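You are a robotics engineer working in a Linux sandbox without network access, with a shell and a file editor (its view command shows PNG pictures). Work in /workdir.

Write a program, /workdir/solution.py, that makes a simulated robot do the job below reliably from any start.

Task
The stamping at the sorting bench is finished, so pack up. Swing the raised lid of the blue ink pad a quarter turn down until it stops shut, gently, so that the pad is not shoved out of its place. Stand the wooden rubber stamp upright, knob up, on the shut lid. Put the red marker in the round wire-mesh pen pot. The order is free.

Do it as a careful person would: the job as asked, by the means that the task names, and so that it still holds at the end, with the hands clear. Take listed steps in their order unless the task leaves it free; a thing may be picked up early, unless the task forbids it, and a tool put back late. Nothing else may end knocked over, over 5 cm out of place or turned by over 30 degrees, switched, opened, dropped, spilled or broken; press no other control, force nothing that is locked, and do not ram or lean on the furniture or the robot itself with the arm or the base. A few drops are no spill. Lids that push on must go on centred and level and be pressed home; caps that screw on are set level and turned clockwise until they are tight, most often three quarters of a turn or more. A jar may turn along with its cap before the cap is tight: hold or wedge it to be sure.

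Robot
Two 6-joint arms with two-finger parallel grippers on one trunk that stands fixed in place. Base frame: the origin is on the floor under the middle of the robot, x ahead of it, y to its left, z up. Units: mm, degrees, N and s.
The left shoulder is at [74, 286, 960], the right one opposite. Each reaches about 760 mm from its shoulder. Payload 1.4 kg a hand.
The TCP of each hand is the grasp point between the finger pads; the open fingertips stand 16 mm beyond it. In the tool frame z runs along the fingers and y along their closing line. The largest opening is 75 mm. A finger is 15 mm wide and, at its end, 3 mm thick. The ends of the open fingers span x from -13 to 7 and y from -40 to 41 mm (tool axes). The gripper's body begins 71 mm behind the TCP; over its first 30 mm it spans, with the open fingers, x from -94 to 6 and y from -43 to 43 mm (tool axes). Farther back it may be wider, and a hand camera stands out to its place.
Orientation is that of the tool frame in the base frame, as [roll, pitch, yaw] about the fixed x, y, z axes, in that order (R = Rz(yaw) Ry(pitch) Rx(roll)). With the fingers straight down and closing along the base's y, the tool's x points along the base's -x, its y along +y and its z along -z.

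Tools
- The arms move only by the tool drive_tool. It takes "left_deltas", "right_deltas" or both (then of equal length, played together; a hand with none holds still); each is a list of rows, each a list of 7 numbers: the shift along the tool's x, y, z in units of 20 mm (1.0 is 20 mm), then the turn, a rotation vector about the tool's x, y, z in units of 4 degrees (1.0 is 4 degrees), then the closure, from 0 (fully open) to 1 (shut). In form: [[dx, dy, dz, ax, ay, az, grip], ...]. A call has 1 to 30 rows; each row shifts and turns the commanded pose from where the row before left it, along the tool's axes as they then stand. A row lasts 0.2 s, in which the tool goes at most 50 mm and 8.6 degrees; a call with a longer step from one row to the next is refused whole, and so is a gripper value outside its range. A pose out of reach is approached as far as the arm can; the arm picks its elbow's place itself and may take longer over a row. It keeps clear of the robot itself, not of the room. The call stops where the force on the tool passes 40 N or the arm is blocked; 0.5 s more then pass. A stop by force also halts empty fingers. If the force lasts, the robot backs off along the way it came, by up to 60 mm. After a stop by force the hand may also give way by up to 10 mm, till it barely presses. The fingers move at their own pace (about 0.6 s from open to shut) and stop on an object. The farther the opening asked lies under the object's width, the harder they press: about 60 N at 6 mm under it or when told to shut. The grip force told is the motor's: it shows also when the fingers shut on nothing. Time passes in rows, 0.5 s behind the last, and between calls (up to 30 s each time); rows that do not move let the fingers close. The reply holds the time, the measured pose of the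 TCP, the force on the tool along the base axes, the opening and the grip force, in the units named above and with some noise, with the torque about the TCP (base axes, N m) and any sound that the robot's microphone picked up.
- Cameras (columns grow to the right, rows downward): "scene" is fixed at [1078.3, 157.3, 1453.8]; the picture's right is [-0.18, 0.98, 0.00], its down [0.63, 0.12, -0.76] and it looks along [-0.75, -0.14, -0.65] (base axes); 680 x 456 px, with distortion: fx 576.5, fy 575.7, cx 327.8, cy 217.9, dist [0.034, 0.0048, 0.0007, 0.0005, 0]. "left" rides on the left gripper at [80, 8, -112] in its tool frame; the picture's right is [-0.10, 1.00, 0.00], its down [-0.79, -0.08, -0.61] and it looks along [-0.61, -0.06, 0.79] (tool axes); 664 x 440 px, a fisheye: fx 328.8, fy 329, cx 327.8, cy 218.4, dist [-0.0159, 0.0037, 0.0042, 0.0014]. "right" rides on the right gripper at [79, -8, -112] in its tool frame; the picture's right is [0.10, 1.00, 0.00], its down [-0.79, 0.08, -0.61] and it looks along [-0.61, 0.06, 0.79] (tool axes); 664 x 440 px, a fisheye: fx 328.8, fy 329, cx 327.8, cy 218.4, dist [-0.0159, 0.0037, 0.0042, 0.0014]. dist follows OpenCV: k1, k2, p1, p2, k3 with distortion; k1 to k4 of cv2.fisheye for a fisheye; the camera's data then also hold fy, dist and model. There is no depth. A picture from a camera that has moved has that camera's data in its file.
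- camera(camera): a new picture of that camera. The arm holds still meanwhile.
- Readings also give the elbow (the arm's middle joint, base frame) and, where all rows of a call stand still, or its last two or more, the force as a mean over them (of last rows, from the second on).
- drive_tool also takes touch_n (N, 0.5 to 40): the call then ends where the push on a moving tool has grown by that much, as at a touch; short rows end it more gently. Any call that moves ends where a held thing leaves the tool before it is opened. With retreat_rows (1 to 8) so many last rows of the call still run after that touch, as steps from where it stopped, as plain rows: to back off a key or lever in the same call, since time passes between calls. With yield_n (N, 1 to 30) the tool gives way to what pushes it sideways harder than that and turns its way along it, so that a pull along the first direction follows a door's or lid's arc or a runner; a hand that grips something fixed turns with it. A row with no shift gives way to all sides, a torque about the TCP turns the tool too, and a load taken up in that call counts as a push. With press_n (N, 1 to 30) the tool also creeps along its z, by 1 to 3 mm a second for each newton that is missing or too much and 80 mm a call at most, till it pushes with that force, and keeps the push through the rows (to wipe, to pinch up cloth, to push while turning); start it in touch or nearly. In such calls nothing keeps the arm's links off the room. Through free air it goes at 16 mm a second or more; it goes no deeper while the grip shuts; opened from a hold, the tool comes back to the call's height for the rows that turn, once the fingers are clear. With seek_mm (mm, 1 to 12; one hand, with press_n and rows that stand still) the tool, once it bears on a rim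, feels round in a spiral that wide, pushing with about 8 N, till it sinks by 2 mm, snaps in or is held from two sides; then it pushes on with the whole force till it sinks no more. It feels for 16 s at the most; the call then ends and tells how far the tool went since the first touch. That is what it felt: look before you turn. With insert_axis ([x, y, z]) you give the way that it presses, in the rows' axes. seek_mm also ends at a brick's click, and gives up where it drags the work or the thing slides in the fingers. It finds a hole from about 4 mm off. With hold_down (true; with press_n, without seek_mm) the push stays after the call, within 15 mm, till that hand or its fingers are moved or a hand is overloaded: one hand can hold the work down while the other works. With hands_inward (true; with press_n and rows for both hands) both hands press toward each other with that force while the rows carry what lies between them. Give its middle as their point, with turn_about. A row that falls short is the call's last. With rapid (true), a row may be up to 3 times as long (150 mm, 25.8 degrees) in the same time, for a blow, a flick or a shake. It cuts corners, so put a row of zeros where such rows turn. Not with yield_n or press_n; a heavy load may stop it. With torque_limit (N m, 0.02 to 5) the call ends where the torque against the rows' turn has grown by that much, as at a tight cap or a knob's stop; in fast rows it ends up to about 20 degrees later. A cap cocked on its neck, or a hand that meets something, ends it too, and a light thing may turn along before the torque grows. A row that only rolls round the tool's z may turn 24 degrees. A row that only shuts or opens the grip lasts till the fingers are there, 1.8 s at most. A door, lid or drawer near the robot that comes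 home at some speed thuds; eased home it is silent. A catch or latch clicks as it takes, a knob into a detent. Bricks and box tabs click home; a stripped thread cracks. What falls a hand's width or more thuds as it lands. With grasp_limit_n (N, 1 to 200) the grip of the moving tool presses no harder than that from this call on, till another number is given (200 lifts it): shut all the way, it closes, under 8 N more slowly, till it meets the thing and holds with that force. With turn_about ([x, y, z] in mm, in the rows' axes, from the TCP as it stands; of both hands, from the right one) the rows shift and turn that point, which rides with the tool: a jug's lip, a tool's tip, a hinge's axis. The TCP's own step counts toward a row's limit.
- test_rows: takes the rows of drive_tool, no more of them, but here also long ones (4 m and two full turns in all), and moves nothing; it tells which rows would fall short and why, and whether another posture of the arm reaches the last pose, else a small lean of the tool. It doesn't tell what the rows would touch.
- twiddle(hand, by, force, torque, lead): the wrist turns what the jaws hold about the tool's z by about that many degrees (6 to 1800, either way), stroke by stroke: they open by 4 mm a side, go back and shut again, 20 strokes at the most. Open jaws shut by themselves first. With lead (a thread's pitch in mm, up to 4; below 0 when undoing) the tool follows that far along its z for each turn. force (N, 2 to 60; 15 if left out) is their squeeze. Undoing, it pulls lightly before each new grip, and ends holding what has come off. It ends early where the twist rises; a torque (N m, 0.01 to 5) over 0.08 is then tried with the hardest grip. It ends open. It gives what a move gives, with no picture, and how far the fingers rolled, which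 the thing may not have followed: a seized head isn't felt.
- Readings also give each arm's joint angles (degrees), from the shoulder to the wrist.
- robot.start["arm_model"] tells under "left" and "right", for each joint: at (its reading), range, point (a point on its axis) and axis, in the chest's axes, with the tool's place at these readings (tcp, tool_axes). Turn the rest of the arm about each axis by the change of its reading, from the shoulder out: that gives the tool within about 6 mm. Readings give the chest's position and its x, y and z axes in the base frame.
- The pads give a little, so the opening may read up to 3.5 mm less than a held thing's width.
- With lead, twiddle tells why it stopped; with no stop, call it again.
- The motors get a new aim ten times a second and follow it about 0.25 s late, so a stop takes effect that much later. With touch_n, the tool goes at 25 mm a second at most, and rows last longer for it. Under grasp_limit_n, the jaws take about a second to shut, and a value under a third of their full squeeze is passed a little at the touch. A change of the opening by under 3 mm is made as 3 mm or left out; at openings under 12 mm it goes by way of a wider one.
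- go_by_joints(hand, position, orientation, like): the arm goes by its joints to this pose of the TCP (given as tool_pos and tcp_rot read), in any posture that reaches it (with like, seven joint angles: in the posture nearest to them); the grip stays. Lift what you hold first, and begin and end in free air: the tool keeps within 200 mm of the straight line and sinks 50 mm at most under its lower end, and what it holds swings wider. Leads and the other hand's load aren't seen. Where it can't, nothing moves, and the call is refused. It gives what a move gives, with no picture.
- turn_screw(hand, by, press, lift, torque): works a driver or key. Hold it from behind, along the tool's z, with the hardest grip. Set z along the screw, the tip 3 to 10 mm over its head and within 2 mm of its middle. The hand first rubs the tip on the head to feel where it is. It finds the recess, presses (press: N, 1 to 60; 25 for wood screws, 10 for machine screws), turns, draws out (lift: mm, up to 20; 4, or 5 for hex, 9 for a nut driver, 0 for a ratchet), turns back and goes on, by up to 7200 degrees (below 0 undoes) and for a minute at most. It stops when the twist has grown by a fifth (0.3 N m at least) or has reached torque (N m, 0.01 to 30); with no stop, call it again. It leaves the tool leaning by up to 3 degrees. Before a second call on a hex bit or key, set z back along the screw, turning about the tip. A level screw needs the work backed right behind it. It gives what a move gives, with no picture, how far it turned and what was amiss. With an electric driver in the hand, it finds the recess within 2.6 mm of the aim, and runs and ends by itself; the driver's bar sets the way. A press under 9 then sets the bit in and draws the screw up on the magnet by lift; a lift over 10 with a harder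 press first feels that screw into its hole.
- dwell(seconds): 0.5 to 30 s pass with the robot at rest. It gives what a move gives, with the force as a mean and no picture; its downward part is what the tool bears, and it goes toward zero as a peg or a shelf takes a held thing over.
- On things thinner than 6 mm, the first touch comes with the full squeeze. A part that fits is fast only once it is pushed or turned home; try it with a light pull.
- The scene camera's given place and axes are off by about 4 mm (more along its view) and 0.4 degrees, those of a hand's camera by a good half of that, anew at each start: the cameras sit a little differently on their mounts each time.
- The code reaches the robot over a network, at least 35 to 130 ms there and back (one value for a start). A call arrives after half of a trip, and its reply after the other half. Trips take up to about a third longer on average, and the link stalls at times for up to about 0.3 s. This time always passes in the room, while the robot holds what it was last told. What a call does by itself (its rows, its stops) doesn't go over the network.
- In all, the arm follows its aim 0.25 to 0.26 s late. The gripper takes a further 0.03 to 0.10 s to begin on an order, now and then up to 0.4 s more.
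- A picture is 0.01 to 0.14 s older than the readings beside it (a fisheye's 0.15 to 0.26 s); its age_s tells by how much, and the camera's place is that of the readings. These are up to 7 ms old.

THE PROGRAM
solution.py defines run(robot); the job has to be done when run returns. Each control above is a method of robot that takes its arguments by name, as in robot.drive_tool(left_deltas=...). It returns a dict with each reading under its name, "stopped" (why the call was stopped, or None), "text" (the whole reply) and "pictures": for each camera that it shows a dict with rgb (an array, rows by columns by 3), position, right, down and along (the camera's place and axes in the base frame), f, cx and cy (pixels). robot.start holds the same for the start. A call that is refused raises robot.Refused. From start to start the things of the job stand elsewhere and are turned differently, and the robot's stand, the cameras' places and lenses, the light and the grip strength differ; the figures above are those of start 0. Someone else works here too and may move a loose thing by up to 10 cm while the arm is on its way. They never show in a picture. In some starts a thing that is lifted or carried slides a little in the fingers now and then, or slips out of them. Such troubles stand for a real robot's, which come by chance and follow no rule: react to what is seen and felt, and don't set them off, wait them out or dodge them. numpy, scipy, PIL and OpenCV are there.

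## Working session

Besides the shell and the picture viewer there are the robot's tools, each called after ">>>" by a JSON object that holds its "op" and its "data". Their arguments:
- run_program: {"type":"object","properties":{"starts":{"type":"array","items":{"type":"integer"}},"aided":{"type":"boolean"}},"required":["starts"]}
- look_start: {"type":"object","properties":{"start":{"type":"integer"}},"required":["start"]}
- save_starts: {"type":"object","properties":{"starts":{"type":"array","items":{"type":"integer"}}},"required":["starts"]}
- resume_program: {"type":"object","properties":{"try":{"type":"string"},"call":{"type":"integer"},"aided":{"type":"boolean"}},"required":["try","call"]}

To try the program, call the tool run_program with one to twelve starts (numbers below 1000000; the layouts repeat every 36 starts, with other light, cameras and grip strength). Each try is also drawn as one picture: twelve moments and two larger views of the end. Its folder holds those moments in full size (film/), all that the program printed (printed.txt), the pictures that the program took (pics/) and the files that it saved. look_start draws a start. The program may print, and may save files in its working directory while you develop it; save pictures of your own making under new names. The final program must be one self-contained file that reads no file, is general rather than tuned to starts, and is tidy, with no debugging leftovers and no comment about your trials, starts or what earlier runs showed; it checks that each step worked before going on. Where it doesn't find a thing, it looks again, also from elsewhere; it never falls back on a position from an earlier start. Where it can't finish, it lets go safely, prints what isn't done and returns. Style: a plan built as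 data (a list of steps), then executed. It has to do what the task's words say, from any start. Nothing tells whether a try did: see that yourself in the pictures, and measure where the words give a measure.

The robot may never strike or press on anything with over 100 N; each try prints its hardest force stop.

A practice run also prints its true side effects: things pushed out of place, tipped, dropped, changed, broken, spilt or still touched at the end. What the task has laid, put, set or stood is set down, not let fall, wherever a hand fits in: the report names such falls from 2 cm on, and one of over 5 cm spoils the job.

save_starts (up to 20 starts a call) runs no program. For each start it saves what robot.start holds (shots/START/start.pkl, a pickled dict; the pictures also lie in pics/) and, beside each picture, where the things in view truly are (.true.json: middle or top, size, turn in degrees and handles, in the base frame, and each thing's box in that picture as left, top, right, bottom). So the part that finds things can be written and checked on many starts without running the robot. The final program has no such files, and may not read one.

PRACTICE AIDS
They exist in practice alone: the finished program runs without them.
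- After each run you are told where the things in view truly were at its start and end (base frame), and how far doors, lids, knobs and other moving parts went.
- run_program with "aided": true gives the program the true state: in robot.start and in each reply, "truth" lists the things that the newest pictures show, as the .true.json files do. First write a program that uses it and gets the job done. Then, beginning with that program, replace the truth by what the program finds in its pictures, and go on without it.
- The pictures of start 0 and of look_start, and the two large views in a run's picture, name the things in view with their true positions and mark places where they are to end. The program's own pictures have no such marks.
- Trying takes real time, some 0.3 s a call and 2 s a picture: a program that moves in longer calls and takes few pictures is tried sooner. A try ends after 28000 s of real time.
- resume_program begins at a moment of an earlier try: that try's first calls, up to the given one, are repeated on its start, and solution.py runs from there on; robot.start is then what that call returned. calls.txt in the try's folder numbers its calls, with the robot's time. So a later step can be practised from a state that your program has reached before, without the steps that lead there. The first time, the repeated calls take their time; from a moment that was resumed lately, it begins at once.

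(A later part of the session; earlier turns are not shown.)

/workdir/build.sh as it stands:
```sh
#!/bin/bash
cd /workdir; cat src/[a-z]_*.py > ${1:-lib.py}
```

```bash
cd /workdir; cat src/f_job.py
```

```text
# ---------------------------------------------------------------- the job

class Job:
    def __init__(self, robot):
        self.robot, self.things, self.missed = robot, Things(), {}
        self.forms = {shape.name: [shape] for shape in (OPEN_PAD, POT, MARKER, STAMP)}
        self.arms = [Arm(robot, side) for side in ("left", "right")]

    # ---- moving about

    def planner(self):
        """For the working arm, which also has to mind the other one unless that is parked."""
        others = [ball for arm in self.arms if arm is not self.arm and not arm.parked for ball in arm.balls()]
        return Planner(self.arm, self.things, others)

    def travel(self, target, opening=OPEN):
        arm = self.arm
        opening, speed = (arm.opening, 22) if arm.load else (opening, 35)
        arm.follow(arm.as_read(self.planner().route(target, max(opening, arm.width))), speed, opening)

    def retire(self, arm):
        self.arm = arm
        self.withdraw()
        self.travel(arm.home)

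    def park(self):
        for arm in sorted(self.arms, key=lambda arm: arm is not self.arm):
            if not arm.parked:
                self.retire(arm)

    def take_turn(self, arm):
        """Only one arm at a time is over the bench."""
        if not all(other.parked for other in self.arms if other is not arm):
            self.park()
        self.arm = arm

    def withdraw(self):
        """Straight up, until hand and load are clear of everything."""
        arm = self.arm
        arm.relax()
        poses = arm.pose.shifted(np.outer(range(0, 161, 20), Z))
        costs = self.planner().strain(poses, arm.width if arm.load else OPEN, (), arm.load)
        rise = np.argmin(np.maximum(costs + BARRED * (poses.at[:, 2] < BENCH_Z + 120), 4))
        if rise:
            arm.line(poses[rise].shifted(12 * Z), 12)

    def face(self, name, near):
        """Go to where, close to a pose, the hand's camera sees a thing well."""
        self.travel(*cheapest([self.planner().vantage(near, self.things[name])], f"see the {name}"))

    def overlook(self, thing, height, swing=0):
        """Take either empty hand to where it looks down on a thing."""
        plans = []
        for arm, pitch in product(self.arms, (0, 20, 40)):
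            near = Pose([*thing.place[:2], BENCH_Z + height], hand_axes(heading_of(thing.place - arm.base) + swing, pitch))
            cost, pose = Planner(arm, self.things).vantage(near, thing)
            plans.append((cost + pitch / 30 + 3 * (arm is not self.arm), arm, pose))
        arm, pose = cheapest(plans, f"see the {thing.shape.name}")
        self.take_turn(arm)
        self.travel(pose)

    # ---- looking

    def view(self, arm=None):
        """A picture from the scene camera or a hand's. The hand's also shows how its load sits."""
        camera = arm.side if arm else "scene"
        picture = self.robot.camera(camera=camera)["pictures"][camera]
        view = View(picture)
        if arm:
            arm.reading = view.camera @ arm.camera.inverse()
            view.mount(arm)
            view.blind = arm.lens(arm.width).blind
            if arm.load:
                arm.load = arm.load._replace(pose=view.find_held(arm.load.shape, arm.pose, arm.load.grasped))
                view.blind = arm.lens(arm.width, arm.load).blind
        for other in self.arms:
            if other is not arm:
                view.hide_balls(other.balls())
        return view

    def glance(self, but=None):
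        """Note which things the scene camera plainly sees to have been moved, and tell their names."""
        view, moved = self.view(), []
        for name, old in self.things.items():
            new = name != but and view.find_again(old, [old.shape])
            if new and np.linalg.norm(new.place - old.place) > 35:
                if view.share_seen(old.shape, old.pose) > 0.7 or view.share_seen(new.shape, new.pose) > 0.9:
                    self.things[name] = new
                    moved.append(name)
        return moved

    def locate(self, *names):
        """Find the things whose places are not known: by the scene camera where it is sure, else by a search."""
        lost = [name for name in names if name not in self.things]
        if not lost:
            self.glance()
            return
        self.park()
        view = self.view()
        guesses = {name: view.find_any(self.forms[name], 400 * X, 750) for name in lost}
        for name, found in guesses.items():
            if found and found[0].score > 1.2 and not (name in self.missed and found[0].matches(self.missed[name], 40)):
                self.things[name] = found[0]
        for name in lost:
            if name not in self.things:
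                self.search(name, guesses[name])

    def search(self, name, guesses):
        """Look from above at the likely places, until two pictures from different sides agree on the thing."""
        places = [*guesses[:1], *filter(None, [self.missed.get(name)]), *self.things.values(), *guesses[1:4]]
        for swing in (0, 35, -35) * 3:
            if not places:
                break
            near = places.pop(0)
            if self.do([(Job.overlook, near, 190, swing)]):
                for found in self.view(self.arm).find_any(self.forms[name], near.place, 260)[:1]:
                    if found.score > 1 and any(found.matches(guess, 35) for guess in guesses):
                        self.things[name] = found
                        return
                    if found.score > 1:
                        guesses, places = [found, *guesses], [found, *places]

    def look(self, name):
        """Find a thing anew with the working hand's camera, and learn from it how the hand is held."""
        self.glance(but=name)
        old, view = self.things[name], self.view(self.arm)
        new = view.find_again(old, self.forms[name])
        if new is None or new.score < 0.65:
            self.lose(name)
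        self.things[name] = new
        if new.shape is not old.shape:
            raise Setback(f"the {name} is not as it was thought to be")
        self.arm.learn(new)
        view.mount(self.arm)
        return view

    def confirm(self, name):
        """A further look from where the hand is. The thing may be hidden or hard to make out from there."""
        if moved := self.glance(but=name):
            raise Setback(f"the {moved[0]} has been moved")
        view, old = self.view(self.arm), self.things[name]
        new, in_sight = view.find_again(old, [old.shape]), view.share_seen(old.shape, old.pose) > 0.55
        if new and not new.matches(old):
            self.things[name] = new
            raise Setback(f"the {name} has been moved")
        if in_sight and not new and not view.shows_outline(old):
            self.lose(name)
        if in_sight and new and new.score > 0.9 + np.linalg.norm(turn_vector(new.tilt)) / 8:
            self.things[name] = new
            self.arm.learn(new)

    def lose(self, name):
        self.missed[name] = self.things.pop(name)
        raise Setback(f"the {name} is not where it was")

    # ---- handling

    def raise_lid(self):
        """A lid that has fallen flat open offers no hold. One hand keeps the pad in its place,
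        so that the other's fingertips can press on the lid's far wall and carry it up by friction."""
        self.forms[Pad.name] = PAD_FORMS
        if self.things[Pad.name].shape is not FLAT_PAD:
            return
        plans = [(*Planner(lifter, self.things).lift(holder), lifter, holder) for lifter, holder in (self.arms, self.arms[::-1])]
        lift_axes, hold_axes, lifter, holder = cheapest(plans, "reach the flat lid")
        self.take_turn(holder)
        self.touch_down(lambda pad: hold_pose(pad, hold_axes))
        holder.bear_down(force=13, give=72)
        self.arm, self.forms[Pad.name] = lifter, [FLAT_PAD]
        self.touch_down(lambda pad: lift_path(pad, lift_axes, Pad.WIDTH + 7)[0])
        pad = self.things[Pad.name] = self.things[Pad.name]._replace(shape=OPEN_PAD)
        self.forms[Pad.name] = PAD_FORMS
        arc, hinge = (lifter.as_read(lift_path(pad.pose, lift_axes, radius)) for radius in (Pad.WIDTH - 10, 0))
        aims = lifter.linkage.sprung(arc, unit(hinge.at - arc.at), force=5, give=15)
        lifter.follow(Pose.join(lifter.reading, aims[0]).shifted(-10 * Z), 5)
        lifter.follow(aims, 4)
        for arm in (lifter, holder):
            arm.relax()
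            arm.follow(Pose.join(arm.reading, arm.reading.shifted(pad.pose.axes @ [0, -20, 45])), 8)
            self.retire(arm)

    def touch_down(self, beside):
        """Set the shut fingertips down at a pose that depends on the pad's."""
        arm = self.arm

        def spot():
            return beside(self.things[Pad.name].pose)

        self.face(Pad.name, spot().shifted(100 * Z))
        self.look(Pad.name)
        self.travel(spot().shifted(50 * Z), 0.0)
        self.confirm(Pad.name)
        arm.settle(spot().shifted(25 * Z), 3)
        height = arm.lower(spot(), 12)
        if not -12 < height < 12:
            raise Setback("the fingertips did not come down where they should")
        arm.sag += height

    def shut_lid(self):
        """Draw the shut fingertips slowly over the hinge from behind the lid, then feel that it lies on the pad."""
        if self.things[Pad.name].shape is SHUT_PAD:
            return
        axes, arm = cheapest([(*Planner(arm, self.things).push(), arm) for arm in self.arms], "reach the lid")
        self.take_turn(arm)

        def arc():
            return push_path(self.things[Pad.name].pose, axes, np.linspace(PUSH_START, 12, 24))

        self.face(Pad.name, arc()[0].shifted(90 * Z))
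        self.look(Pad.name)
        axes, = cheapest([self.planner().push()], "reach the lid")
        self.face(Pad.name, arc()[0].shifted(55 * Z))
        self.confirm(Pad.name)
        self.travel(arc()[0].shifted(50 * Z), 0.0)
        self.confirm(Pad.name)
        arm.settle(arc()[0], 3)
        self.confirm(Pad.name)
        arm.follow(arm.aim_for(arc()), 5)
        pad = self.things[Pad.name] = self.things[Pad.name]._replace(shape=SHUT_PAD)
        arm.lower(push_path(pad.pose, axes, [0])[0], 12)
        arm.line(arm.pose.shifted(60 * Z))

    def bring_near(self, errand):
        """Where neither hand can take a thing straight to its goal, first lay it somewhere better."""
        def least_cost(things):
            return min(Planner(arm, things).carry(errand)[0] for arm in self.arms)

        if least_cost(self.things) < BARRED:
            return
        origin = self.things[errand.name]
        goals, entries, cost = on_bench(self.things, origin, self.things[errand.target].place)
        cost += [least_cost(Things({**self.things, errand.name: origin._replace(pose=goal)})) for goal in goals]
        relay = errand._replace(target=BENCH, goals=lambda things: (goals, entries, cost))
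        self.pick(relay)
        self.set_down(relay)
        self.locate(errand.name)

    def pick(self, errand):
        name = errand.name
        choice, arm = cheapest([(*Planner(arm, self.things).carry(errand), arm) for arm in self.arms], f"take the {name}")
        self.take_turn(arm)

        def grasp():
            return errand.grasps(self.things[name].pose)[0][choice]

        self.face(name, grasp().shifted(100 * Z))
        self.look(name)
        choice, = cheapest([self.planner().carry(errand)], f"take the {name}")
        self.travel(grasp().shifted(50 * Z), errand.wide)
        self.confirm(name)
        arm.settle(grasp().shifted(27 * Z), 3)
        self.confirm(name)
        if grasp().at[2] - tip_depth(grasp().axes) > BENCH_Z + 5:
            arm.settle(grasp().shifted(14 * Z), 2)
            arm.settle(grasp(), 2)
        elif not -12 < arm.lower(grasp(), 12) < 12:
            raise Setback(f"the fingertips did not find the bench beside the {name}")
        held = grasp().inverse() @ self.things[name].pose
        self.confirm(name)
        arm.grip(0.0, 6)
        origin = self.missed[name] = self.things.pop(name)
        self.forms[name] = errand.forms
        if not errand.width[0] < arm.width < errand.width[1]:
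            arm.grip(errand.wide, 4)
            raise Setback(f"the grip on the {name} is {arm.width} mm wide")
        arm.load = Load(origin, held, held)
        arm.line(arm.pose.shifted(60 * Z), 10)

    def set_down(self, errand):
        arm, what = self.arm, f"set the {errand.name} down"

        def hand(stage):
            return errand.goals(self.things)[stage][choice] @ arm.load.pose.inverse()

        self.glance()
        choice, = cheapest([self.planner().set_down(errand, arm.load)], what)
        if errand.target != BENCH:
            self.face(errand.target, hand(ENTRY))
            self.look(errand.target)
            choice, = cheapest([self.planner().set_down(errand, arm.load, as_held=True)], what)
        self.travel(hand(ENTRY))
        if errand.target != BENCH:
            self.confirm(errand.target)
        arm.settle(hand(ENTRY), 4)
        if not -18 < arm.lower(hand(GOAL), 18) < 18:
            raise Setback(f"the {errand.name} did not come to rest at the right height")
        if errand.target != BENCH:
            self.confirm(errand.target)
        self.let_go(errand.free)

    def let_go(self, opening):
        arm = self.arm
        arm.load = None
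        arm.grip(arm.width + 3, 2)
        arm.grip(opening, 5)
        arm.line(arm.pose.backed(50), 10)
        arm.line(arm.pose.shifted(50 * Z), 20)

    def deliver(self):
        """Try once more to take the load where it belongs."""
        if self.arm.load:
            self.set_down(ERRANDS[self.arm.load.shape.name])

    def put_back(self):
        """Free the hand: set its load down on the bench, best where it lay."""
        if self.arm.load:
            origin = self.arm.load.origin
            goals = on_bench(self.things, origin, origin.place)
            self.set_down(ERRANDS[origin.shape.name]._replace(target=BENCH, goals=lambda things: goals))

    def put_down_here(self):
        """The last resort to free the hand: straight down until something bears the load."""
        arm = self.arm
        if arm.load:
            try:
                arm.lower(arm.pose.shifted((BENCH_Z - arm.pose.at[2]) * Z), 0)
            finally:
                self.let_go(arm.width + 25)

    # ---- checking

    def check_lid(self):
        """From above, the lid's bright top shows where the felt was. Once shut, it stays so."""
        self.locate(Pad.name)
        self.overlook(self.things[Pad.name], 130)
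        view = self.view(self.arm)
        pad = view.find_again(self.things[Pad.name], PAD_FORMS)
        if pad is None:
            self.lose(Pad.name)
        self.things[Pad.name] = pad
        if pad.shape is not SHUT_PAD or pad.score < 1.1:
            raise Setback("the lid is not seen to be shut")
        self.forms[Pad.name] = [SHUT_PAD]

    def require_shut_lid(self):
        if self.things[Pad.name].shape is not SHUT_PAD:
            raise Setback("the lid is not shut")

    def check_marker(self):
        """Its red barrel shows in the pot's mouth, and it is not lying beside the pot."""
        for swing in (0, 40, -40) * (Marker.name not in self.things):
            self.things[Pot.name], self.forms[Pot.name] = self.things[Pot.name]._replace(shape=FULL_POT), [FULL_POT]
            self.overlook(self.things[Pot.name], 225, swing)
            view, pot = self.look(Pot.name), self.things[Pot.name]
            if any(lying.score > 1 and not lying.overlaps(pot) for lying in view.find(MARKER, pot.place, 190)):
                break
            if view.area(RED, pot.pose.outer(ring(Pot.RADIUS, Pot.HEIGHT, 10)[0])) > 100:
                return
        self.things[Pot.name], self.forms[Pot.name] = self.things[Pot.name]._replace(shape=POT), [POT]
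        raise Setback("the marker is not in the pot")

    def check_stamp(self):
        """It stands upright, well inside the lid's edges."""
        for swing in (0, 40) * (Stamp.name not in self.things):
            pad = self.things[Pad.name]
            self.overlook(Sighting(STAMP_ON_LID, pad.pose @ STAMP_ON_LID.rest), 160, swing)
            view = self.view(self.arm)
            for stamp in view.find_any([STAMP_ON_LID, *STAMP_TO_LID.forms[1:]], pad.place, 130)[:1]:
                if stamp.shape is STAMP_ON_LID and stamp.score > 1:
                    view.hide_balls(carried(stamp.pose, Stamp.balls))
                    pad = view.find_again(pad, [SHUT_PAD])
                    if pad and np.all(abs(pad.pose.inner(stamp.pose.at)[:2]) < [32, 22]):
                        self.things[Stamp.name], self.things[Pad.name] = stamp, pad
                        return
        raise Setback("the stamp is not standing on the lid")

    # ---- running a list of actions

    def do(self, actions):
        """Whether all actions went through."""
        try:
            for action, *arguments in actions:
                action(self, *arguments)
        except (Setback, self.robot.Refused) as setback:
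            print(f"setback: {setback}")
            return False
        return True

    def attempt(self, actions):
        """The same, but after a setback the hand is left empty and clear."""
        if self.do(actions):
            return True
        any(self.do(recovery) for recovery in RECOVERIES)
        return False


# ---------------------------------------------------------------- the plan

Step = namedtuple("Step", "title actions checks")
TRIES = 7
PLAN = [
    Step("shut the lid of the ink pad",
         actions=[(Job.locate, Pad.name, Pot.name, Marker.name, Stamp.name),
                  (Job.raise_lid,),
                  (Job.shut_lid,)],
         checks=[(Job.check_lid,)]),
    Step("put the marker in the pen pot",
         actions=[(Job.locate, Pot.name, Marker.name),
                  (Job.bring_near, MARKER_TO_POT),
                  (Job.pick, MARKER_TO_POT),
                  (Job.set_down, MARKER_TO_POT)],
         checks=[(Job.check_marker,)]),
    Step("stand the stamp on the shut lid",
         actions=[(Job.locate, Pad.name, Stamp.name),
                  (Job.require_shut_lid,),
                  (Job.bring_near, STAMP_TO_LID),
                  (Job.pick, STAMP_TO_LID),
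                  (Job.set_down, STAMP_TO_LID)],
         checks=[(Job.check_stamp,)]),
]
RECOVERIES = 2 * [[(Job.withdraw,), (Job.deliver,)]] + 3 * [[(Job.withdraw,), (Job.put_back,)]] + [[(Job.put_down_here,)]]


def run(robot):
    job, undone = Job(robot), []
    for step in PLAN:
        for _ in range(TRIES):
            job.attempt(step.actions)
            if job.attempt(step.checks):
                break
        else:
            undone.append(step.title)
    any(job.attempt([(Job.park,)]) for _ in range(3))
    print(f"Not done: {'; '.join(undone)}." if undone else "All done.")
```

```bash
cd /workdir; cat src/a_head.py src/d_arm.py
```

```text
"""Pack up the stamping bench: shut the ink pad, stand the stamp on it, put the marker in the pen pot.

Units are mm and degrees, in the robot's base frame unless a name says otherwise.
"""
from collections import namedtuple
from itertools import combinations_with_replacement, product

import cv2
import numpy as np
from scipy.spatial import ConvexHull
from scipy.spatial.transform import Rotation

BENCH_Z = 720.0
X, Y, Z = np.eye(3)


# ---------------------------------------------------------------- geometry

def unit(v):
    v = np.asarray(v, float)
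    return v / np.maximum(np.linalg.norm(v, axis=-1, keepdims=True), 1e-9)


def turn(axis, degrees):
    """Rotation matrix (or a stack of them, for an array of angles) about an axis."""
    x, y, z = unit(axis)
    cross, angle = np.array([[0, -z, y], [z, 0, -x], [-y, x, 0]]), np.radians(degrees)[..., None, None]
    return np.eye(3) + np.sin(angle) * cross + (1 - np.cos(angle)) * (cross @ cross)


def turn_vector(matrix):
    return Rotation.from_matrix(matrix).as_rotvec(degrees=True)


def turn_onto(a, b):
    """The least rotation that takes direction a to direction b."""
    return Rotation.align_vectors([b], [a])[0].as_matrix()


def ramp(value, low, high):
    return np.clip((value - low) / (high - low), 0, 1)


def spaced(low, high, step):
    """Middles of the equal pieces, about a step long, of an interval."""
    count = max(1, round((high - low) / step))
    return low + (np.arange(count) + 0.5) * (high - low) / count


class Pose:
    """A place and a rotation matrix whose columns are the local axes; or arrays of both."""

    def __init__(self, at, axes=np.eye(3)):
        at, axes = np.asarray(at, float), np.asarray(axes, float)
        shape = np.broadcast_shapes(at.shape[:-1], axes.shape[:-2])
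        self.at, self.axes = np.broadcast_to(at, (*shape, 3)), np.broadcast_to(axes, (*shape, 3, 3))

    @staticmethod
    def join(*paths):
        """Single poses and lists of them, one after the other."""
        return Pose(np.vstack([path.at for path in paths]), np.vstack([path.axes.reshape(-1, 3, 3) for path in paths]))

    def __getitem__(self, index):
        return Pose(self.at[index], self.axes[index])

    def __matmul__(self, other):
        return Pose((self.axes @ other.at[..., None])[..., 0] + self.at, self.axes @ other.axes)

    def outer(self, points):
        """Local points (one, or a list) in the outer frame."""
        points = np.asarray(points, float)
        return points @ np.swapaxes(self.axes, -1, -2) + (self.at if points.ndim == 1 else self.at[..., None, :])

    def inner(self, points):
        """Outer points in the frame of a single pose."""
        return (np.asarray(points, float) - self.at) @ self.axes

    def inverse(self):
        return Pose(-(self.at[..., None, :] @ self.axes)[..., 0, :], np.swapaxes(self.axes, -1, -2))

    def shifted(self, by):
        return Pose(self.at + by, self.axes)

    def backed(self, distance):
        return self.shifted(-distance * self.axes[..., 2])

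    def toward(self, other, shares):
        """Poses so many shares of the straight way to another."""
        turns = Rotation.from_rotvec(np.outer(shares, turn_vector(other.axes @ self.axes.T)), degrees=True)
        return Pose(self.at + np.outer(shares, other.at - self.at), turns.as_matrix() @ self.axes)


ORIGIN = Pose(np.zeros(3))


def angle_between(poses, other):
    return np.linalg.norm(turn_vector(poses.axes @ other.axes.T), axis=-1)


def separation(poses, other):
    """Millimetres plus degrees."""
    return np.linalg.norm(poses.at - other.at, axis=-1) + angle_between(poses, other)


# ---------------------------------------------------------------- the arms

OPEN = 75.0
# The corners of the shut fingertips, and the ways in which the fingers' flanks run up from them.
FINGERTIP = np.array(list(product([7, -8], [3, -3], [16])), float)
FLANKS = np.array([[7, 0, -36], [-34, 0, -36], [0, 12, -36], [0, -12, -36]], float)
# Balls (x, y, z, radius) in the tool frame. A finger's y counts from its inner face; its first few are its tip.
FINGER_BALLS = np.array([[2, 2, 11, 5], [-4, 2, 10, 5], [-3, 3, 0, 9], [-8, 4, -15, 14], [-7, 8, -34, 15], [-28, 6, -36, 13],
                         [-8, 11, -57, 17], [-36, 10, -56, 15], [-60, 9, -58, 14], [-83, 9, -60, 13]], float)
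TIP_BALLS = 4
HAND_BALLS = np.array([*product([-18, -44, -70], [-24, 24], [-86], [24]), [-44, 0, -120, 32], [-44, 0, -166, 34],
                       [10, 0, -123, 10], [35, 0, -123, 10], [60, 0, -123, 12], [89, 0, -123, 24]], float)
FINGER_HULL = np.array([[9, -1, 18], [9, 5, 18], [-10, -1, 16], [8, 23, -55], [8, 25, -65], [8, -1, -65], [-60, -1, -65]], float)
PALM_HULL = np.array(list(product([2, -94], [-46, 0, 46], [-69, -101])), float)
TRUNK = [Box([-70, -430, 803], [168, 430, 872]), Post((0, 0, 0), 75, 810), Post((0, 0, 860), 40, 700),
         Post((60, 300, 860), 48, 130), Post((60, -300, 860), 48, 130)]


class Setback(Exception):
    """A step didn't go as planned; it may be tried again."""


def hand_axes(heading, pitch, roll=0.0):
    """Fingers down, leaning by pitch toward the heading; with no roll they close along a level line."""
    return turn(Z, heading) @ turn(Y, -np.asarray(pitch, float)) @ np.diag([-1.0, 1, -1]) @ turn(Z, roll)


def both_fingers(points, opening):
    mirrored = [points.copy(), points.copy()]
    for copy, side in zip(mirrored, (1, -1)):
        copy[:, 1] = side * (copy[:, 1] + opening / 2)
    return mirrored


def carried(poses, balls):
    middles = poses.outer(balls[:, :3])
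    return np.concatenate([middles, np.broadcast_to(balls[:, 3:], (*middles.shape[:-1], 1))], axis=-1)


class Load(namedtuple("Load", "origin grasped pose")):
    """A thing in the hand: where it lay, its pose in the hand when it was grasped, and now."""

    @property
    def shape(self):
        return self.origin.shape

    @property
    def balls(self):
        return carried(self.pose, self.shape.balls)


class Linkage:
    """An arm's kinematics: a yaw, three parallel pitch joints, then the wrist's yaw and roll."""
    JOINTS = [0, 1, 3, 4, 5, 6]
    SQUARE = np.array([0, 0, 90, 0, 90, 0.0])
    STIFFNESS = np.array([1400, 1400, 1400, 175, 175, 175.0])  # N mm per degree

    def __init__(self, start, side):
        model = start["arm_model"][side]
        chest = Pose(start["chest position"], np.transpose(start["chest axes"]))
        self.zero, self.range = np.array(model["at"])[self.JOINTS], np.array(model["range"])[self.JOINTS]
        self.points = chest.outer(np.array(model["point"])[self.JOINTS])
        self.axes = np.array(model["axis"])[self.JOINTS] @ chest.axes.T
        self.tool = chest @ Pose(model["tcp"], Rotation.from_matrix(np.transpose(model["tool_axes"])).as_matrix())
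        self.tool, self.points, self.axes = self.forward(self.SQUARE)
        self.zero = self.SQUARE
        self.wrist = np.array([*self.points[4, :2], self.points[5, 2]])

    def forward(self, angles):
        """The tool's pose, and each joint's point and axis."""
        moved, points, axes = ORIGIN, [], []
        for point, axis, angle in zip(self.points, self.axes, np.moveaxis(angles - self.zero, -1, 0)):
            rotation = turn(axis, angle)
            moved = moved @ Pose(point - rotation @ point, rotation)
            points.append(moved.outer(point))
            axes.append(moved.axes @ axis)
        return moved @ self.tool, np.stack(points, -2), np.stack(axes, -2)

    def inverse(self, poses):
        """Joint angles for tool poses, and by how many degrees they stay inside their ranges."""
        moved = poses @ self.tool.inverse()
        x, y, z = np.moveaxis(moved.outer(self.wrist) - self.points[0], -1, 0)
        yaw = np.degrees(np.arctan2(y, x))
        m = turn(Z, -yaw) @ moved.axes
        pitch = np.arctan2(-m[..., 2, 0], m[..., 0, 0])
        swing, roll = np.arcsin(np.clip(m[..., 1, 0], -1, 1)), np.arctan2(-m[..., 1, 2], m[..., 1, 1])
        shoulder, upper, fore, hand = np.diff([*self.points[:4], self.wrist], axis=0) @ [1, 0, 1j]
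        span = np.hypot(x, y) + 1j * z - shoulder - hand * np.exp(-1j * pitch)
        cosine = (abs(span) ** 2 + abs(upper) ** 2 - abs(fore) ** 2) / (2 * abs(span) * abs(upper))
        elbow = abs(upper) * span / abs(span) * np.exp(1j * np.arccos(np.clip(cosine, -1, 1)))
        first, second = np.angle(upper / elbow), np.angle(fore / (span - elbow))
        turns = np.degrees(np.stack([np.radians(yaw), first, second - first, pitch - second, swing, roll], -1))
        angles = self.zero + turns * np.sign(np.sum(self.axes * [Z, Y, Y, Y, Z, X], axis=1))
        slack = np.minimum(angles - self.range[:, 0], self.range[:, 1] - angles).min(-1)
        stretch_left = abs(upper) + abs(fore) - abs(span)
        return angles, np.where(abs(cosine) < 1, np.minimum(slack, 0.7 * (stretch_left - 8)), -90)

    def sprung(self, poses, ways, force, give):
        """The aims for which the soft joints make the fingertips push these ways at these poses:
        with that force, or with less where the arm would give by more than so many mm."""
        angles = self.inverse(poses)[0]
        tool, points, axes = self.forward(angles)
        levers = np.sum(np.cross(axes, tool.outer(16 * Z)[..., None, :] - points) * ways[..., None, :], axis=-1)
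        softness = np.sum(levers * np.radians(levers / self.STIFFNESS), axis=-1, keepdims=True)
        return self.forward(angles + np.minimum(force, give / softness) * levers / self.STIFFNESS)[0]

    def balls(self, angles, opening):
        """Balls that hold the hand (fingertips first, camera last) and balls that hold the arm behind it."""
        tool, points, axes = self.forward(angles)
        fingers = np.stack(both_fingers(FINGER_BALLS, opening), axis=1).reshape(-1, 4)
        motor = points[..., 4, :] + 25 * axes[..., 4, :] * np.sign(self.axes[4, 2])
        links = [points[..., i, :] * (1 - share) + points[..., i + 1, :] * share for i in (1, 2) for share in (0.2, 0.4, 0.6, 0.8, 1)]
        middles = np.stack([*links, motor], -2)
        return carried(tool, np.vstack([fingers, HAND_BALLS])), np.insert(middles, 3, 42.0, axis=-1)


class Arm:
    """One arm: where it is read to be, where it is told to be, and what it holds."""

    def __init__(self, robot, side):
        self.robot, self.side, self.linkage = robot, side, Linkage(robot.start, side)
        self.base, self.picture = self.linkage.points[0], robot.start["pictures"][side]
        self.tilt, self.sag, self.opening, self.load, self.pressing = np.eye(3), 0.0, OPEN, None, False
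        self.read(robot.start)
        self.aim = self.reading
        self.camera = self.reading.inverse() @ camera_pose(self.picture)
        outward = 50 * np.sign(self.base[1])
        self.home = Pose([*(self.base + 270 * turn(Z, outward) @ X)[:2], 1020], hand_axes(outward, 15))

    def read(self, reply):
        axes = Rotation.from_euler("xyz", reply[f"{self.side}_tcp_rot"], degrees=True).as_matrix()
        self.reading = Pose(reply[f"{self.side}_tool_pos"], axes)
        self.angles = np.array(reply[f"{self.side}_joint angles"])[Linkage.JOINTS]
        self.width = reply[f"{self.side}_gripper_width"]

    @property
    def pose(self):
        """The reading, set right by the tilt and sag that the hand's camera has shown."""
        return Pose(self.reading.at - self.sag * Z, self.tilt @ self.reading.axes)

    @property
    def parked(self):
        return np.linalg.norm(self.pose.at - self.home.at) < 45

    def as_read(self, poses):
        return Pose(poses.at + self.sag * Z, self.tilt.T @ poses.axes)

    def learn(self, sighting):
        self.tilt, self.sag = sighting.tilt @ self.tilt, self.sag + sighting.sag

    def balls(self):
        balls = self.linkage.balls(self.angles, self.width)
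        return np.vstack([*balls, carried(self.pose, self.load.balls)] if self.load else balls)

    def lens(self, opening, load=None):
        """The hand's camera in the tool frame, blind where the fingers and a load are in its way."""
        lens = Lens(self.picture, self.camera)
        lens.hide_hulls([*both_fingers(FINGER_HULL, opening), PALM_HULL])
        if load:
            lens.hide_balls(load.balls + [0, 0, 0, 2])
        return lens

    def drive(self, aims, openings=None):
        """One row for each aim."""
        openings = np.broadcast_to(self.opening if openings is None else openings, len(aims.at))
        for first in range(0, len(openings), 30):
            batch = range(first, min(first + 30, len(openings)))
            steps = [(aims[i - 1] if i else self.aim).inverse() @ aims[i] for i in batch]
            rows = [[*step.at / 20, *turn_vector(step.axes) / 4, 1 - openings[i] / OPEN] for i, step in zip(batch, steps)]
            reply = self.robot.drive_tool(**{f"{self.side}_deltas": np.array(rows).tolist()})
            self.read(reply)
            self.aim, self.opening = aims[batch[-1]], float(openings[batch[-1]])
            trouble = reply["stopped"]
            if trouble:
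                self.aim = self.reading
            elif separation(self.reading, self.aim) > 50 and not self.pressing:
                trouble, self.pressing = "it lags far behind", True
            if self.load and self.width < 5:
                trouble, self.load = f"the {self.load.shape.name} slipped out", None
            if trouble:
                raise Setback(f"the {self.side} arm stopped short: {trouble}")

    def follow(self, path, speed, opening=None):
        """Take the aim along a fine path, at most speed mm a row, easing in and out."""
        path = Pose.join(self.aim, path)
        steps = path[:-1].inverse() @ path[1:]
        sizes = np.maximum(np.linalg.norm(steps.at, axis=1) / speed, np.linalg.norm(turn_vector(steps.axes), axis=1) / 5)
        clock = np.concatenate([[0], np.cumsum(sizes + 1e-6)])
        count = int(np.ceil(1.3 * clock[-1]))
        time = np.arange(1, count + 1) / count
        marks = np.interp(clock[-1] * (time - 0.3 * np.sin(2 * np.pi * time) / (2 * np.pi)), clock, np.arange(len(clock)))
        before = np.minimum(marks.astype(int), len(sizes) - 1)
        self.drive(Pose.join(*(path[i].toward(path[i + 1], [mark - i]) for i, mark in zip(before, marks))), opening)

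    def aim_for(self, poses):
        """The aims that bring the hand to poses near by, given how it trails its aim now."""
        return Pose(poses.at + self.aim.at - self.pose.at, poses.axes @ self.pose.axes.T @ self.aim.axes)

    def line(self, target, speed=15, opening=None):
        self.follow(self.aim_for(target), speed, opening)

    def settle(self, target, within):
        """Go to a pose near by, and make up for the joints' friction until the reading is there."""
        for _ in range(6):
            self.line(target)
            if self.reading.at[2] - self.aim.at[2] > 24:
                self.pressing = True
                raise Setback(f"the {self.side} hand has come down on something")
            if np.linalg.norm(self.pose.at - target.at) < within or np.linalg.norm(self.reading.at - self.aim.at) > 27:
                break

    def lower(self, touch, beyond):
        """Go down in short steps to where the hand or its load should touch, and at most so far beyond.
        Where the hand stops following its aim, take the pressure off and tell how much higher than foreseen that is."""
        free = 0.0
        while (height := self.pose.at[2] - touch.at[2]) > -beyond:
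            step = np.clip(height / 3, 3, 8)
            aside = np.clip(0.5 * (touch.at - self.pose.at), -step / 2, step / 2) * [1, 1, 0] * (height > 3)
            self.line(self.pose.shifted(aside - step * Z), 8)
            trail = self.reading.at[2] - self.aim.at[2]
            if height - (self.pose.at[2] - touch.at[2]) > 0.6 * step:
                free = trail
            elif trail > max(free + 6, 14):
                height = self.pose.at[2] - touch.at[2]
                self.line(self.pose.shifted((trail - 3) * Z), 8)
                return height
        return -np.inf

    def bear_down(self, force, give):
        """Keep the fingertips pressed on what they touch, until the arm is told to relax."""
        self.pressing = True
        self.follow(self.linkage.sprung(self.reading, -Z, force, give), 8)

    def relax(self):
        if self.pressing:
            self.pressing = False
            self.follow(self.reading, 8)

    def grip(self, opening, rows):
        """Move the fingers over so many rows, and give them time to get there."""
        self.drive(Pose.join(*[self.aim] * (rows + 1)), [*np.linspace(self.opening, opening, rows + 1)[1:], opening])
```

```bash
cd /workdir; cat src/e_plan.py; cat exp13.py
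```

```text
# ---------------------------------------------------------------- planning

BENCH, BARRED = "bench", 1000.0
CLUTTER_HEIGHT, ROUTE_LIFTS = 70.0, (0, 25, 55, 95, 150)
ROBOT_FRONT = np.array([450 * Y, -450 * Y, 250 * X])
PUSH_RADIUS, PUSH_START = 52.0, OPEN_PAD.lid_angle + 42
LIFT_ANGLES = np.linspace(186, 75, 25)
GOAL, ENTRY = 0, 1


class Things(dict):
    """The last sighting of each thing, by name."""

    def __missing__(self, name):
        raise Setback(f"the {name} was not found")


class Area:
    """The convex hull of points, seen from above."""

    def __init__(self, points):
        self.edges = ConvexHull(np.vstack(points)[:, :2]).equations

    def beyond(self, points):
        return (points[..., :2] @ self.edges[:, :2].T + self.edges[:, 2]).max(-1)


def grid(*values):
    return [column.ravel() for column in np.meshgrid(*(np.asarray(v, float) for v in values), indexing="ij")]


def heading_of(direction):
    return np.degrees(np.arctan2(direction[1], direction[0]))


def tip_depth(axes):
    """How far the fingertips reach below the TCP."""
    return -(axes[..., 2, :] @ (FINGERTIP * [1, 0, 1]).T).min(-1)


def tips_at(points, axes):
    """Tool poses with the fingertips' ends over the points, and their lowest corners level with them."""
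    return Pose(points - axes @ [0, 0, 16.0] * [1, 1, 0] + tip_depth(axes)[..., None] * Z, axes)


def stances(bearing):
    """The choices for the tool's axes where only the fingertips matter, and a cost for each."""
    swing, pitch, roll = grid(range(-60, 61, 20), range(0, 61, 10), range(-90, 91, 30))
    return hand_axes(bearing + swing, pitch, roll), np.square(pitch / 45) + np.square(swing / 120) + np.square(roll / 120)


def cheapest(plans, what):
    """The first item of each plan is its cost."""
    plan = min(plans, key=lambda plan: plan[0], default=[np.inf])
    if plan[0] >= BARRED:
        raise Setback(f"there is no free way to {what}")
    return plan[1:]


class Planner:
    """Rates an arm's poses by how near they come to its joints' ends and to the things around."""

    def __init__(self, arm, things, other_arm=()):
        self.arm, self.things = arm, things
        self.robot = TRUNK + [Ball(ball[:3], ball[3] + 8) for ball in other_arm]
        seen = [*things.values(), arm.load.origin] if arm.load else things.values()
        corners = [thing.place + (thing.shape.span + 40) * turn(Z, range(0, 360, 45)) @ X for thing in seen]
        self.among_things, self.uncluttered = Area(corners or [ROBOT_FRONT]), Area([*corners, ROBOT_FRONT])

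    def clearance(self, balls, but=()):
        points = balls[..., :3]
        gaps = [solid.distance(points) for solid in self.robot]
        if BENCH not in but:
            gaps.append(points[..., 2] - BENCH_Z)
        for name, thing in self.things.items():
            if name not in but:
                gaps += [solid.distance(thing.pose.inner(points)) for solid in thing.shape.solids]
        return (np.min(gaps, axis=0) - balls[..., 3]).min(-1)

    def trespass(self, balls):
        """How deep balls dip into the clutter that may stand beyond the things of the job."""
        depths = np.minimum(self.uncluttered.beyond(balls), BENCH_Z + CLUTTER_HEIGHT - balls[..., 2])
        return np.maximum(depths + balls[..., 3], 0).max(-1)

    def strain(self, poses, opening, touching=(), load=None):
        """A cost for each pose, BARRED or more where it won't do. Only fingertips and load may near what is named."""
        angles, slack = self.arm.linkage.inverse(self.arm.as_read(poses))
        cost, able = np.square(np.maximum(16 - slack, 0) / 7) + BARRED * (slack < 1.5), slack > -1
        cost[~able] += BARRED
        if not able.any():
            return cost
        hand, links = self.arm.linkage.balls(angles[able], opening)
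        held = (load.shape.name,) if load else ()
        gaps = [self.clearance(hand[:, :2 * TIP_BALLS], (*touching, *held)), self.clearance(hand[:, 2 * TIP_BALLS:], held),
                self.clearance(links[:, 4:], held),
                np.linalg.norm(links[..., :3] - hand[:, -1:, :3], axis=-1).min(-1) - links[0, 0, 3] - hand[0, -1, 3]]
        if load:
            burden = carried(poses[able], load.balls)
            gaps.append(self.clearance(burden, (*touching, *held)))
            cost[able] += np.square(np.maximum(self.among_things.beyond(burden.mean(1)) + 30, 0) / 30)
        gaps = np.array(gaps)
        cost[able] += np.square(np.maximum(28 - gaps, 0) / 12).sum(0) + BARRED * (gaps.min(0) < 1)
        cost[able] += np.square(self.trespass(hand) / 15)
        return cost

    def route(self, end, opening):
        """A fine path to a pose: straight or by the joints, as low as is safe."""
        start, linkage, shares = self.arm.pose, self.arm.linkage, np.linspace(0, 1, 25)
        options = []
        for rise, fall, by_joints in product(ROUTE_LIFTS, ROUTE_LIFTS, (False, True)):
            a, b = start.shifted(rise * Z), end.shifted(fall * Z)
            ends = linkage.inverse(Pose.join(a, b))[0]
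            across = linkage.forward(ends[0] + np.outer(shares, ends[1] - ends[0]))[0] if by_joints else a.toward(b, shares)
            path = Pose.join(start.toward(a, shares[:-1:4]), across, b.toward(end, shares[4::4]))
            costs = self.strain(path, opening, (), self.arm.load)
            gone, left = (separation(path, pose) for pose in (start, end))
            excess = costs - np.maximum(costs[0] * (gone < 90), costs[-1] * (left < 12))
            if abs(np.diff(linkage.inverse(path)[0], axis=0)).max() < 25:
                options.append((2 * excess.max() + (rise + fall) / 60 + 0.4 * by_joints, path))
        return cheapest(options, f"move the {self.arm.side} hand")[0]

    def vantage(self, near, thing):
        """The cost and the pose, close to the one given and with its axes, from which the hand sees a thing best."""
        x, y, z = grid(np.arange(-140, 141, 20), np.arange(-140, 141, 20), np.arange(0, 121, 20))
        opening = self.arm.width if self.arm.load else OPEN
        poses, lens = near.shifted(np.column_stack([x, y, z])), self.arm.lens(opening, self.arm.load)
        lens.blind = cv2.dilate(lens.blind.astype(np.uint8), np.ones((31, 31))) > 0
        outline = thing.shape.template(thing.pose.inner((near @ lens.camera).at), 12).points
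        points = poses.inverse().outer(thing.pose.outer(outline))
        sight = lens.camera.inner(points.mean(1))
        cost = 8 * (1 - lens.sees(points).mean(1)) + (np.hypot(x, y) + z) / 100 + 3 * (1 - unit(sight)[:, 2])
        cost += np.maximum(185 - np.linalg.norm(sight, axis=1), 0) / 25 + np.linalg.norm(poses.at - self.arm.pose.at, axis=1) / 500
        best = np.argsort(cost)[:400]
        cost = cost[best] + self.strain(poses[best], opening, (), self.arm.load)
        return cost.min(), poses[best[cost.argmin()]]

    def without_lid(self):
        return Planner(self.arm, {**self.things, Pad.name: self.things[Pad.name]._replace(shape=SHUT_PAD)})

    def push(self):
        """The cost and the tool's axes of the best way to swing the lid shut."""
        pad = self.things[Pad.name]
        axes, cost = stances(heading_of(pad.place - self.arm.base))
        path = push_path(pad.pose, axes, np.linspace(PUSH_START, 0, 6))
        cost += self.without_lid().strain(path, 0, (Pad.name, BENCH)).max(1) + self.strain(path[:, 0], 0, (Pad.name,))
        cost += self.strain(path[:, 0].shifted(50 * Z), 0)
        flanks = FLANKS @ np.swapaxes(axes, 1, 2)
        overhang = np.max(flanks @ -pad.pose.axes[:, 1] / np.maximum(flanks[..., 2], 1), axis=1)
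        cost += 1.5 * np.square(np.maximum(overhang, 0))
        return cost.min(), axes[cost.argmin()]

    def hold(self):
        """The cost and the tool's axes of the best way to hold the pad down."""
        pad = self.things[Pad.name]
        axes, cost = stances(heading_of(pad.place - self.arm.base))
        cost += self.strain(hold_pose(pad.pose, axes), 0, (Pad.name, BENCH))
        return cost.min(), axes[cost.argmin()]

    def lift(self, holder):
        """The cost of the best way to raise a flat lid, the tool's axes for it, and those of the arm that holds the pad."""
        pad, linkage = self.things[Pad.name], self.arm.linkage
        axes, cost = stances(heading_of(pad.place - self.arm.base))
        paths, overhang = lift_path(pad.pose, axes[:, None], Pad.WIDTH)[:, ::8], nose(axes, -pad.pose.axes[:, 1])[1]
        cost += self.without_lid().strain(paths, 0, (Pad.name, BENCH)).max(1) + 40 * np.square(overhang) + BARRED * (overhang > 0.6)
        plans = [(np.inf, None, None)]
        for i in np.argsort(cost)[:24:4]:
            if cost[i] < BARRED:
                swept = np.concatenate(linkage.balls(linkage.inverse(paths[i])[0], 0), axis=1).reshape(-1, 4)
                hold_cost, hold_axes = Planner(holder, {**self.things, Pad.name: pad._replace(shape=OPEN_PAD)}, swept).hold()
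                plans.append((cost[i] + hold_cost, axes[i], hold_axes))
        return min(plans, key=lambda plan: plan[0])

    def set_down(self, errand, load, as_held=False):
        """The cost and the number of the best of an errand's goals for a load, or of those that need little turning."""
        goals, entries, cost = errand.goals(self.things)
        hands = goals @ load.pose.inverse()
        if as_held:
            turns = angle_between(hands, self.arm.pose)
            cost = cost + np.square(turns / 20) + BARRED * (turns > 40)
        cost = cost + self.strain(entries @ load.pose.inverse(), errand.free, (errand.target,), load)
        able = cost < BARRED
        if able.any():
            cost[able] += self.strain(hands[able], errand.free, (errand.target, BENCH), load)
            cost[able] += self.strain(hands[able].backed(45), errand.free, (errand.name,)) / 2
            cost[able] += angle_between(goals[able], load.origin.pose) / 120
        return cost.min(), cost.argmin()

    def carry(self, errand):
        """The cost of the best way to run an errand, and the number of its grasp."""
        thing = self.things[errand.name]
        grasps, cost = errand.grasps(thing.pose)
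        cost = cost + self.strain(grasps, errand.wide, (errand.name, BENCH))
        cost += self.strain(grasps.shifted(45 * Z), errand.wide, (errand.name,))
        best = np.inf, 0
        for i in np.argsort(cost)[:120]:
            if cost[i] >= min(best[0] - 1, BARRED):
                break
            held = grasps[i].inverse() @ thing.pose
            best = min(best, (cost[i] + self.set_down(errand, Load(thing, held, held))[0], i))
        return best


def round_hinge(pad, height, radius, angles):
    """Points on an arc about the hinge's line, at angles that count like the lid's."""
    angles = np.radians(angles)[:, None]
    return pad.outer([0, Pad.HALF_WIDTH, height] + radius * (np.sin(angles) * Z - np.cos(angles) * Y))


def push_path(pad, axes, angles):
    """Tool poses that take the shut fingertips over the back of the lid, for each choice of axes and each angle."""
    return tips_at(round_hinge(pad, Pad.TOP, PUSH_RADIUS, angles), axes[..., None, :, :])


def nose(axes, ahead):
    """The fingertips' corner that first meets a low wall ahead, from the TCP, and how steeply the fingers overhang it."""
    corners = FINGERTIP @ np.swapaxes(axes, -1, -2)
    low = corners[..., 2] < corners[..., 2].min(-1, keepdims=True) + 5
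    first = np.take_along_axis(corners, np.where(low, corners @ ahead, -np.inf).argmax(-1)[..., None, None], -2)
    rest = np.concatenate([corners, (FLANKS + 16 * Z) @ np.swapaxes(axes, -1, -2)], -2) - first
    return first[..., 0, :], np.max(rest @ ahead / np.maximum(rest[..., 2], 1), axis=-1)


def lift_path(pad, axes, radius):
    """Tool poses that take that corner round the hinge, from the far wall of a flat lid."""
    corners = round_hinge(pad, Pad.HINGE_Z, radius, LIFT_ANGLES)
    return Pose(corners - nose(axes, -pad.axes[:, 1])[0] * [1, 1, 0] + tip_depth(axes)[..., None] * Z, axes)


def hold_pose(pad, axes):
    return tips_at(pad.outer([0, -16, Pad.FELT_Z]), axes)


# The choices for taking a thing: tool poses and a cost for each.

def stamp_grasps(stamp):
    """Round the knob, a little deep; no deeper than the bench lets the fingertips go."""
    heading, pitch = grid(range(0, 360, 15), range(-30, 61, 10))
    axes, knob = hand_axes(heading, pitch), stamp.outer(Stamp.KNOB)
    at = knob + 4 * axes[:, :, 2] + 7 * axes[:, :, 0]
    at[:, 2] = np.maximum(at[:, 2], BENCH_Z + 1 + tip_depth(axes))
    return Pose(at, axes), np.square(pitch / 45) + (pitch < 0) + 20 * np.square(axes[:, :, 1] @ stamp.axes[:, 2])


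def marker_grasps(marker):
    """Across the barrel near either end, with the fingertips on the bench."""
    along, pitch, flip = grid([24, 34, 44, 78, 112], np.arange(-40, 41, 5), [0, 180])
    axes = hand_axes(heading_of(marker.axes[:, 2]) + flip, pitch)
    at = marker.outer(np.outer(along, Z)) - 11 * axes[:, :, 2]
    at[:, 2] = BENCH_Z + tip_depth(axes)
    return Pose(at, axes), np.square(pitch / 45) + np.minimum(abs(along - 34) / 30, 1)


# The choices for setting it down: its poses there, those from which it is lowered, and a cost for each.

def on_lid(things):
    """The stamp upright in the middle of the lid, best with its block along the pad."""
    yaw = np.arange(0, 360, 15.0)
    goals = things[Pad.name].pose @ Pose(Pad.TOP * Z, turn(Z, yaw))
    return goals, goals.shifted(25 * Z), 3 * np.square(np.sin(np.radians(yaw)))


def in_pot(things):
    """The marker on the pot's floor, either end down and near upright; it enters by the middle of the rim."""
    lean, bearing, spin, flip = grid([0, 9, 18], range(0, 360, 45), range(0, 360, 15), [0, 1])
    lean, bearing, spin, flip = (column[(lean > 0) | (bearing == 0)] for column in (lean, bearing, spin, flip))
    pot, axes = things[Pot.name].pose.at, turn(Z, bearing) @ turn(Y, lean) @ turn(Z, spin)
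    ends = Pose(np.outer(flip, Z) * Marker.LENGTH, turn(X, 180 * flip))
    feet = pot + 4 * Z - axes[:, :, 2] * [1, 1, 0] * Pot.HEIGHT / 2
    return Pose(feet, axes) @ ends, Pose(pot + (Pot.HEIGHT + 24) * Z, axes) @ ends, np.square(lean / 14)


def on_bench(things, origin, near):
    """A thing as it lay but shifted and turned, on the bench between the other things, best near a given place."""
    places = [origin.place] + [thing.place for name, thing in things.items() if name != origin.shape.name]
    spots = np.array([origin.place] + [(a + b + c) / 3 for a, b, c in combinations_with_replacement(places, 3)]) * [1, 1, 0]
    spot, yaw = grid(range(len(spots)), range(0, 360, 45))
    spots = spots[spot.astype(int)]
    goals = Pose(spots, turn(Z, yaw)) @ origin.pose.shifted(-origin.place * [1, 1, 0])
    return goals, goals.shifted(35 * Z), np.hypot(*(spots - near)[:, :2].T) / 50


# How a thing is taken and where it goes: the openings to take it and to let it go, its width in the grip,
# and the ways it may lie once it has been handled.
Errand = namedtuple("Errand", "name grasps target goals wide free width forms")
MARKER_TO_POT = Errand(Marker.name, marker_grasps, Pot.name, in_pot, 44.0, 36.0, (8.0, 19.0), [MARKER])
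STAMP_TO_LID = Errand(Stamp.name, stamp_grasps, Pad.name, on_lid, 66.0, 56.0, (24.0, 37.0), [STAMP, STAMP_ON_SIDE, STAMP_ON_END])
ERRANDS = {errand.name: errand for errand in (MARKER_TO_POT, STAMP_TO_LID)}

# drop the stamp on purpose: (loaded call number, row share)
import random as _r
DROPS = [(2, 0.5), (2, 0.9), (1, 0.9)]
_dt = _Spy.drive_tool
def _drop(s, **k):
    (key, rows), = k.items()
    if JOB.arm.load and JOB.arm.load.shape.name == Stamp.name and DROPS:
        s.loaded = getattr(s, 'loaded', 0) + 1
        if s.loaded == DROPS[0][0] and 'lower' not in _where():
            i = min(int(DROPS.pop(0)[1] * len(rows)), len(rows) - 1); s.loaded = 0
            rows = [list(r) for r in rows]
            for r in rows[i:]: r[6] = 0.45
            _dt(s, **{key: rows}); _dt(s, **{key: [[0] * 6 + [0.45]] * 2})
            r = _dt(s, **{key: [[0] * 6 + [1]] * 4})
            T = {t['name']: t for t in s.robot.camera(camera='scene')['truth']}.get('rubber stamp')
            print('dropped from', JOB.arm.reading.at.round(), T and (T['centre'], T['yaw'], T['tilt']))
            return r
    else: s.loaded = 0
    return _dt(s, **k)
_Spy.drive_tool = _drop
del PLAN[1]
```

```bash
cd /workdir; ./build.sh solution.py; export OMP_NUM_THREADS=1 OPENBLAS_NUM_THREADS=1; python show.py 40:7 moves 80 102; cat runs/040_start7/printed.txt | head -30
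```

```text
82 183.0 r 2 do/pick/travel [286.9, -242.8, 790.2] lag [2.4, -0.3, 2.6] 0.5 F [0, -1, 3] w 66.0  
85 186.5 r 3 do/pick/settle [284.9, -240.5, 764.4] lag [2.5, 0.2, 2.2] 0.5 F [0, -1, 2] w 66.0  
88 190.3 r 2 do/pick/lower [284.6, -241.3, 756.4] lag [2.5, -0.2, 2.2] 0.4 F [0, 0, 4] w 66.0  
89 191.3 r 2 do/pick/lower [283.8, -241.0, 750.0] lag [2.2, 0.6, 2.4] 0.4 F [0, 0, 3] w 66.0  
90 192.1 r 1 do/pick/lower [284.0, -241.4, 745.1] lag [2.4, 0.9, 2.0] 0.4 F [0, 0, 1] w 66.0  
91 192.9 r 1 do/pick/lower [283.5, -241.7, 742.2] lag [2.0, 1.0, 2.1] 0.3 F [-1, -1, 3] w 66.0  
92 193.7 r 1 do/pick/lower [283.7, -242.2, 739.5] lag [2.0, 0.8, 2.4] 0.3 F [0, 1, 2] w 66.0  
93 194.5 r 1 do/pick/lower [282.9, -242.4, 736.0] lag [1.2, 0.6, 1.9] 0.2 F [-1, 1, 3] w 66.0  
94 195.4 r 1 do/pick/lower [283.2, -242.3, 734.7] lag [1.5, 0.7, 3.6] 0.2 F [-2, 0, 8] w 65.8  
95 196.2 r 1 do/pick/lower [283.2, -242.4, 734.4] lag [1.5, 0.6, 6.3] 0.3 F [-5, 0, 16] w 65.6  
96 197.0 r 1 do/pick/lower [283.3, -242.5, 734.1] lag [1.6, 0.5, 9.0] 0.5 F [-8, -2, 25] w 65.3  
97 198.0 r 1 do/pick/lower [281.9, -242.9, 732.6] lag [0.2, 0.1, 10.5] 0.2 F [-11, -2, 33] w 65.1  
98 198.8 r 1 do/pick/lower [281.0, -242.2, 731.5] lag [-0.7, 0.8, 12.4] 0.3 F [-12, -3, 36] w 65.1  
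99 199.7 r 1 do/pick/lower [282.0, -241.8, 734.7] lag [0.3, 1.2, 18.6] 0.8 F [-2, 0, 6] w 65.8 stopped in row 1 (right hand): the force on the tool passed its limit at 50 N (the readings are from after the stop); the commanded pose is now the measured one {'stops so far': '1, the hardest at 50 N', 'stopped in row 1 (right hand)': 'the force on the tool passed its limit at 50 N (the readings are from after the stop); the commanded pose is now the measured one'}
100 203.4 r 15 attempt/do/withdraw [280.6, -242.3, 860.0] lag [-1.4, -0.5, -6.7] 0.7 F [1, 0, -3] w 66.0  {'stops so far': '1, the hardest at 50 N'}
102 206.3 r 2 pick/face/travel [285.8, -241.9, 835.6] lag [2.0, 0.4, -0.9] 0.3 F [-1, 0, 2] w 75.0  {'stops so far': '1, the hardest at 50 N'}
#19 t48 setback: the ink pad has been moved
#23 t58 setback: the lid is not seen to be shut
#69 t144 dropped from [ 320. -167.  824.] ([292.0, -221.0, 736.0], 145.0, 89)
#69 t144 setback: the right arm stopped short: the rubber stamp slipped out
#74 t156 setback: the stamp is not standing on the lid
#99 t200 setback: the right arm stopped short: stopped in row 1 (right hand): the force on the tool passed its limit at 50 N (the readings are from after the stop); the commanded pose is now the measured one
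#100 t203 setback: the stamp is not standing on the lid
#121 t226 setback: the right arm stopped short: stopped in row 1 (right hand): the force on the tool passed its limit at 43 N (the readings are from after the stop); the commanded pose is now the measured one
#122 t229 setback: the stamp is not standing on the lid
#144 t253 setback: the right arm stopped short: stopped in row 1 (right hand): the force on the tool passed its limit at 49 N (the readings are from after the stop); the commanded pose is now the measured one
#145 t257 setback: the stamp is not standing on the lid
#167 t280 setback: the right arm stopped short: stopped in row 1 (right hand): the force on the tool passed its limit at 51 N (the readings are from after the stop); the commanded pose is now the measured one
#168 t284 setback: the stamp is not standing on the lid
#190 t308 setback: the right arm stopped short: stopped in row 1 (right hand): the force on the tool passed its limit at 48 N (the readings are from after the stop); the commanded pose is now the measured one
#191 t311 setback: the stamp is not standing on the lid
#213 t335 setback: the right arm stopped short: stopped in row 1 (right hand): the force on the tool passed its limit at 48 N (the readings are from after the stop); the commanded pose is now the measured one
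#214 t338 setback: the stamp is not standing on the lid
#215 t345 Not done: stand the stamp on the shut lid.
```

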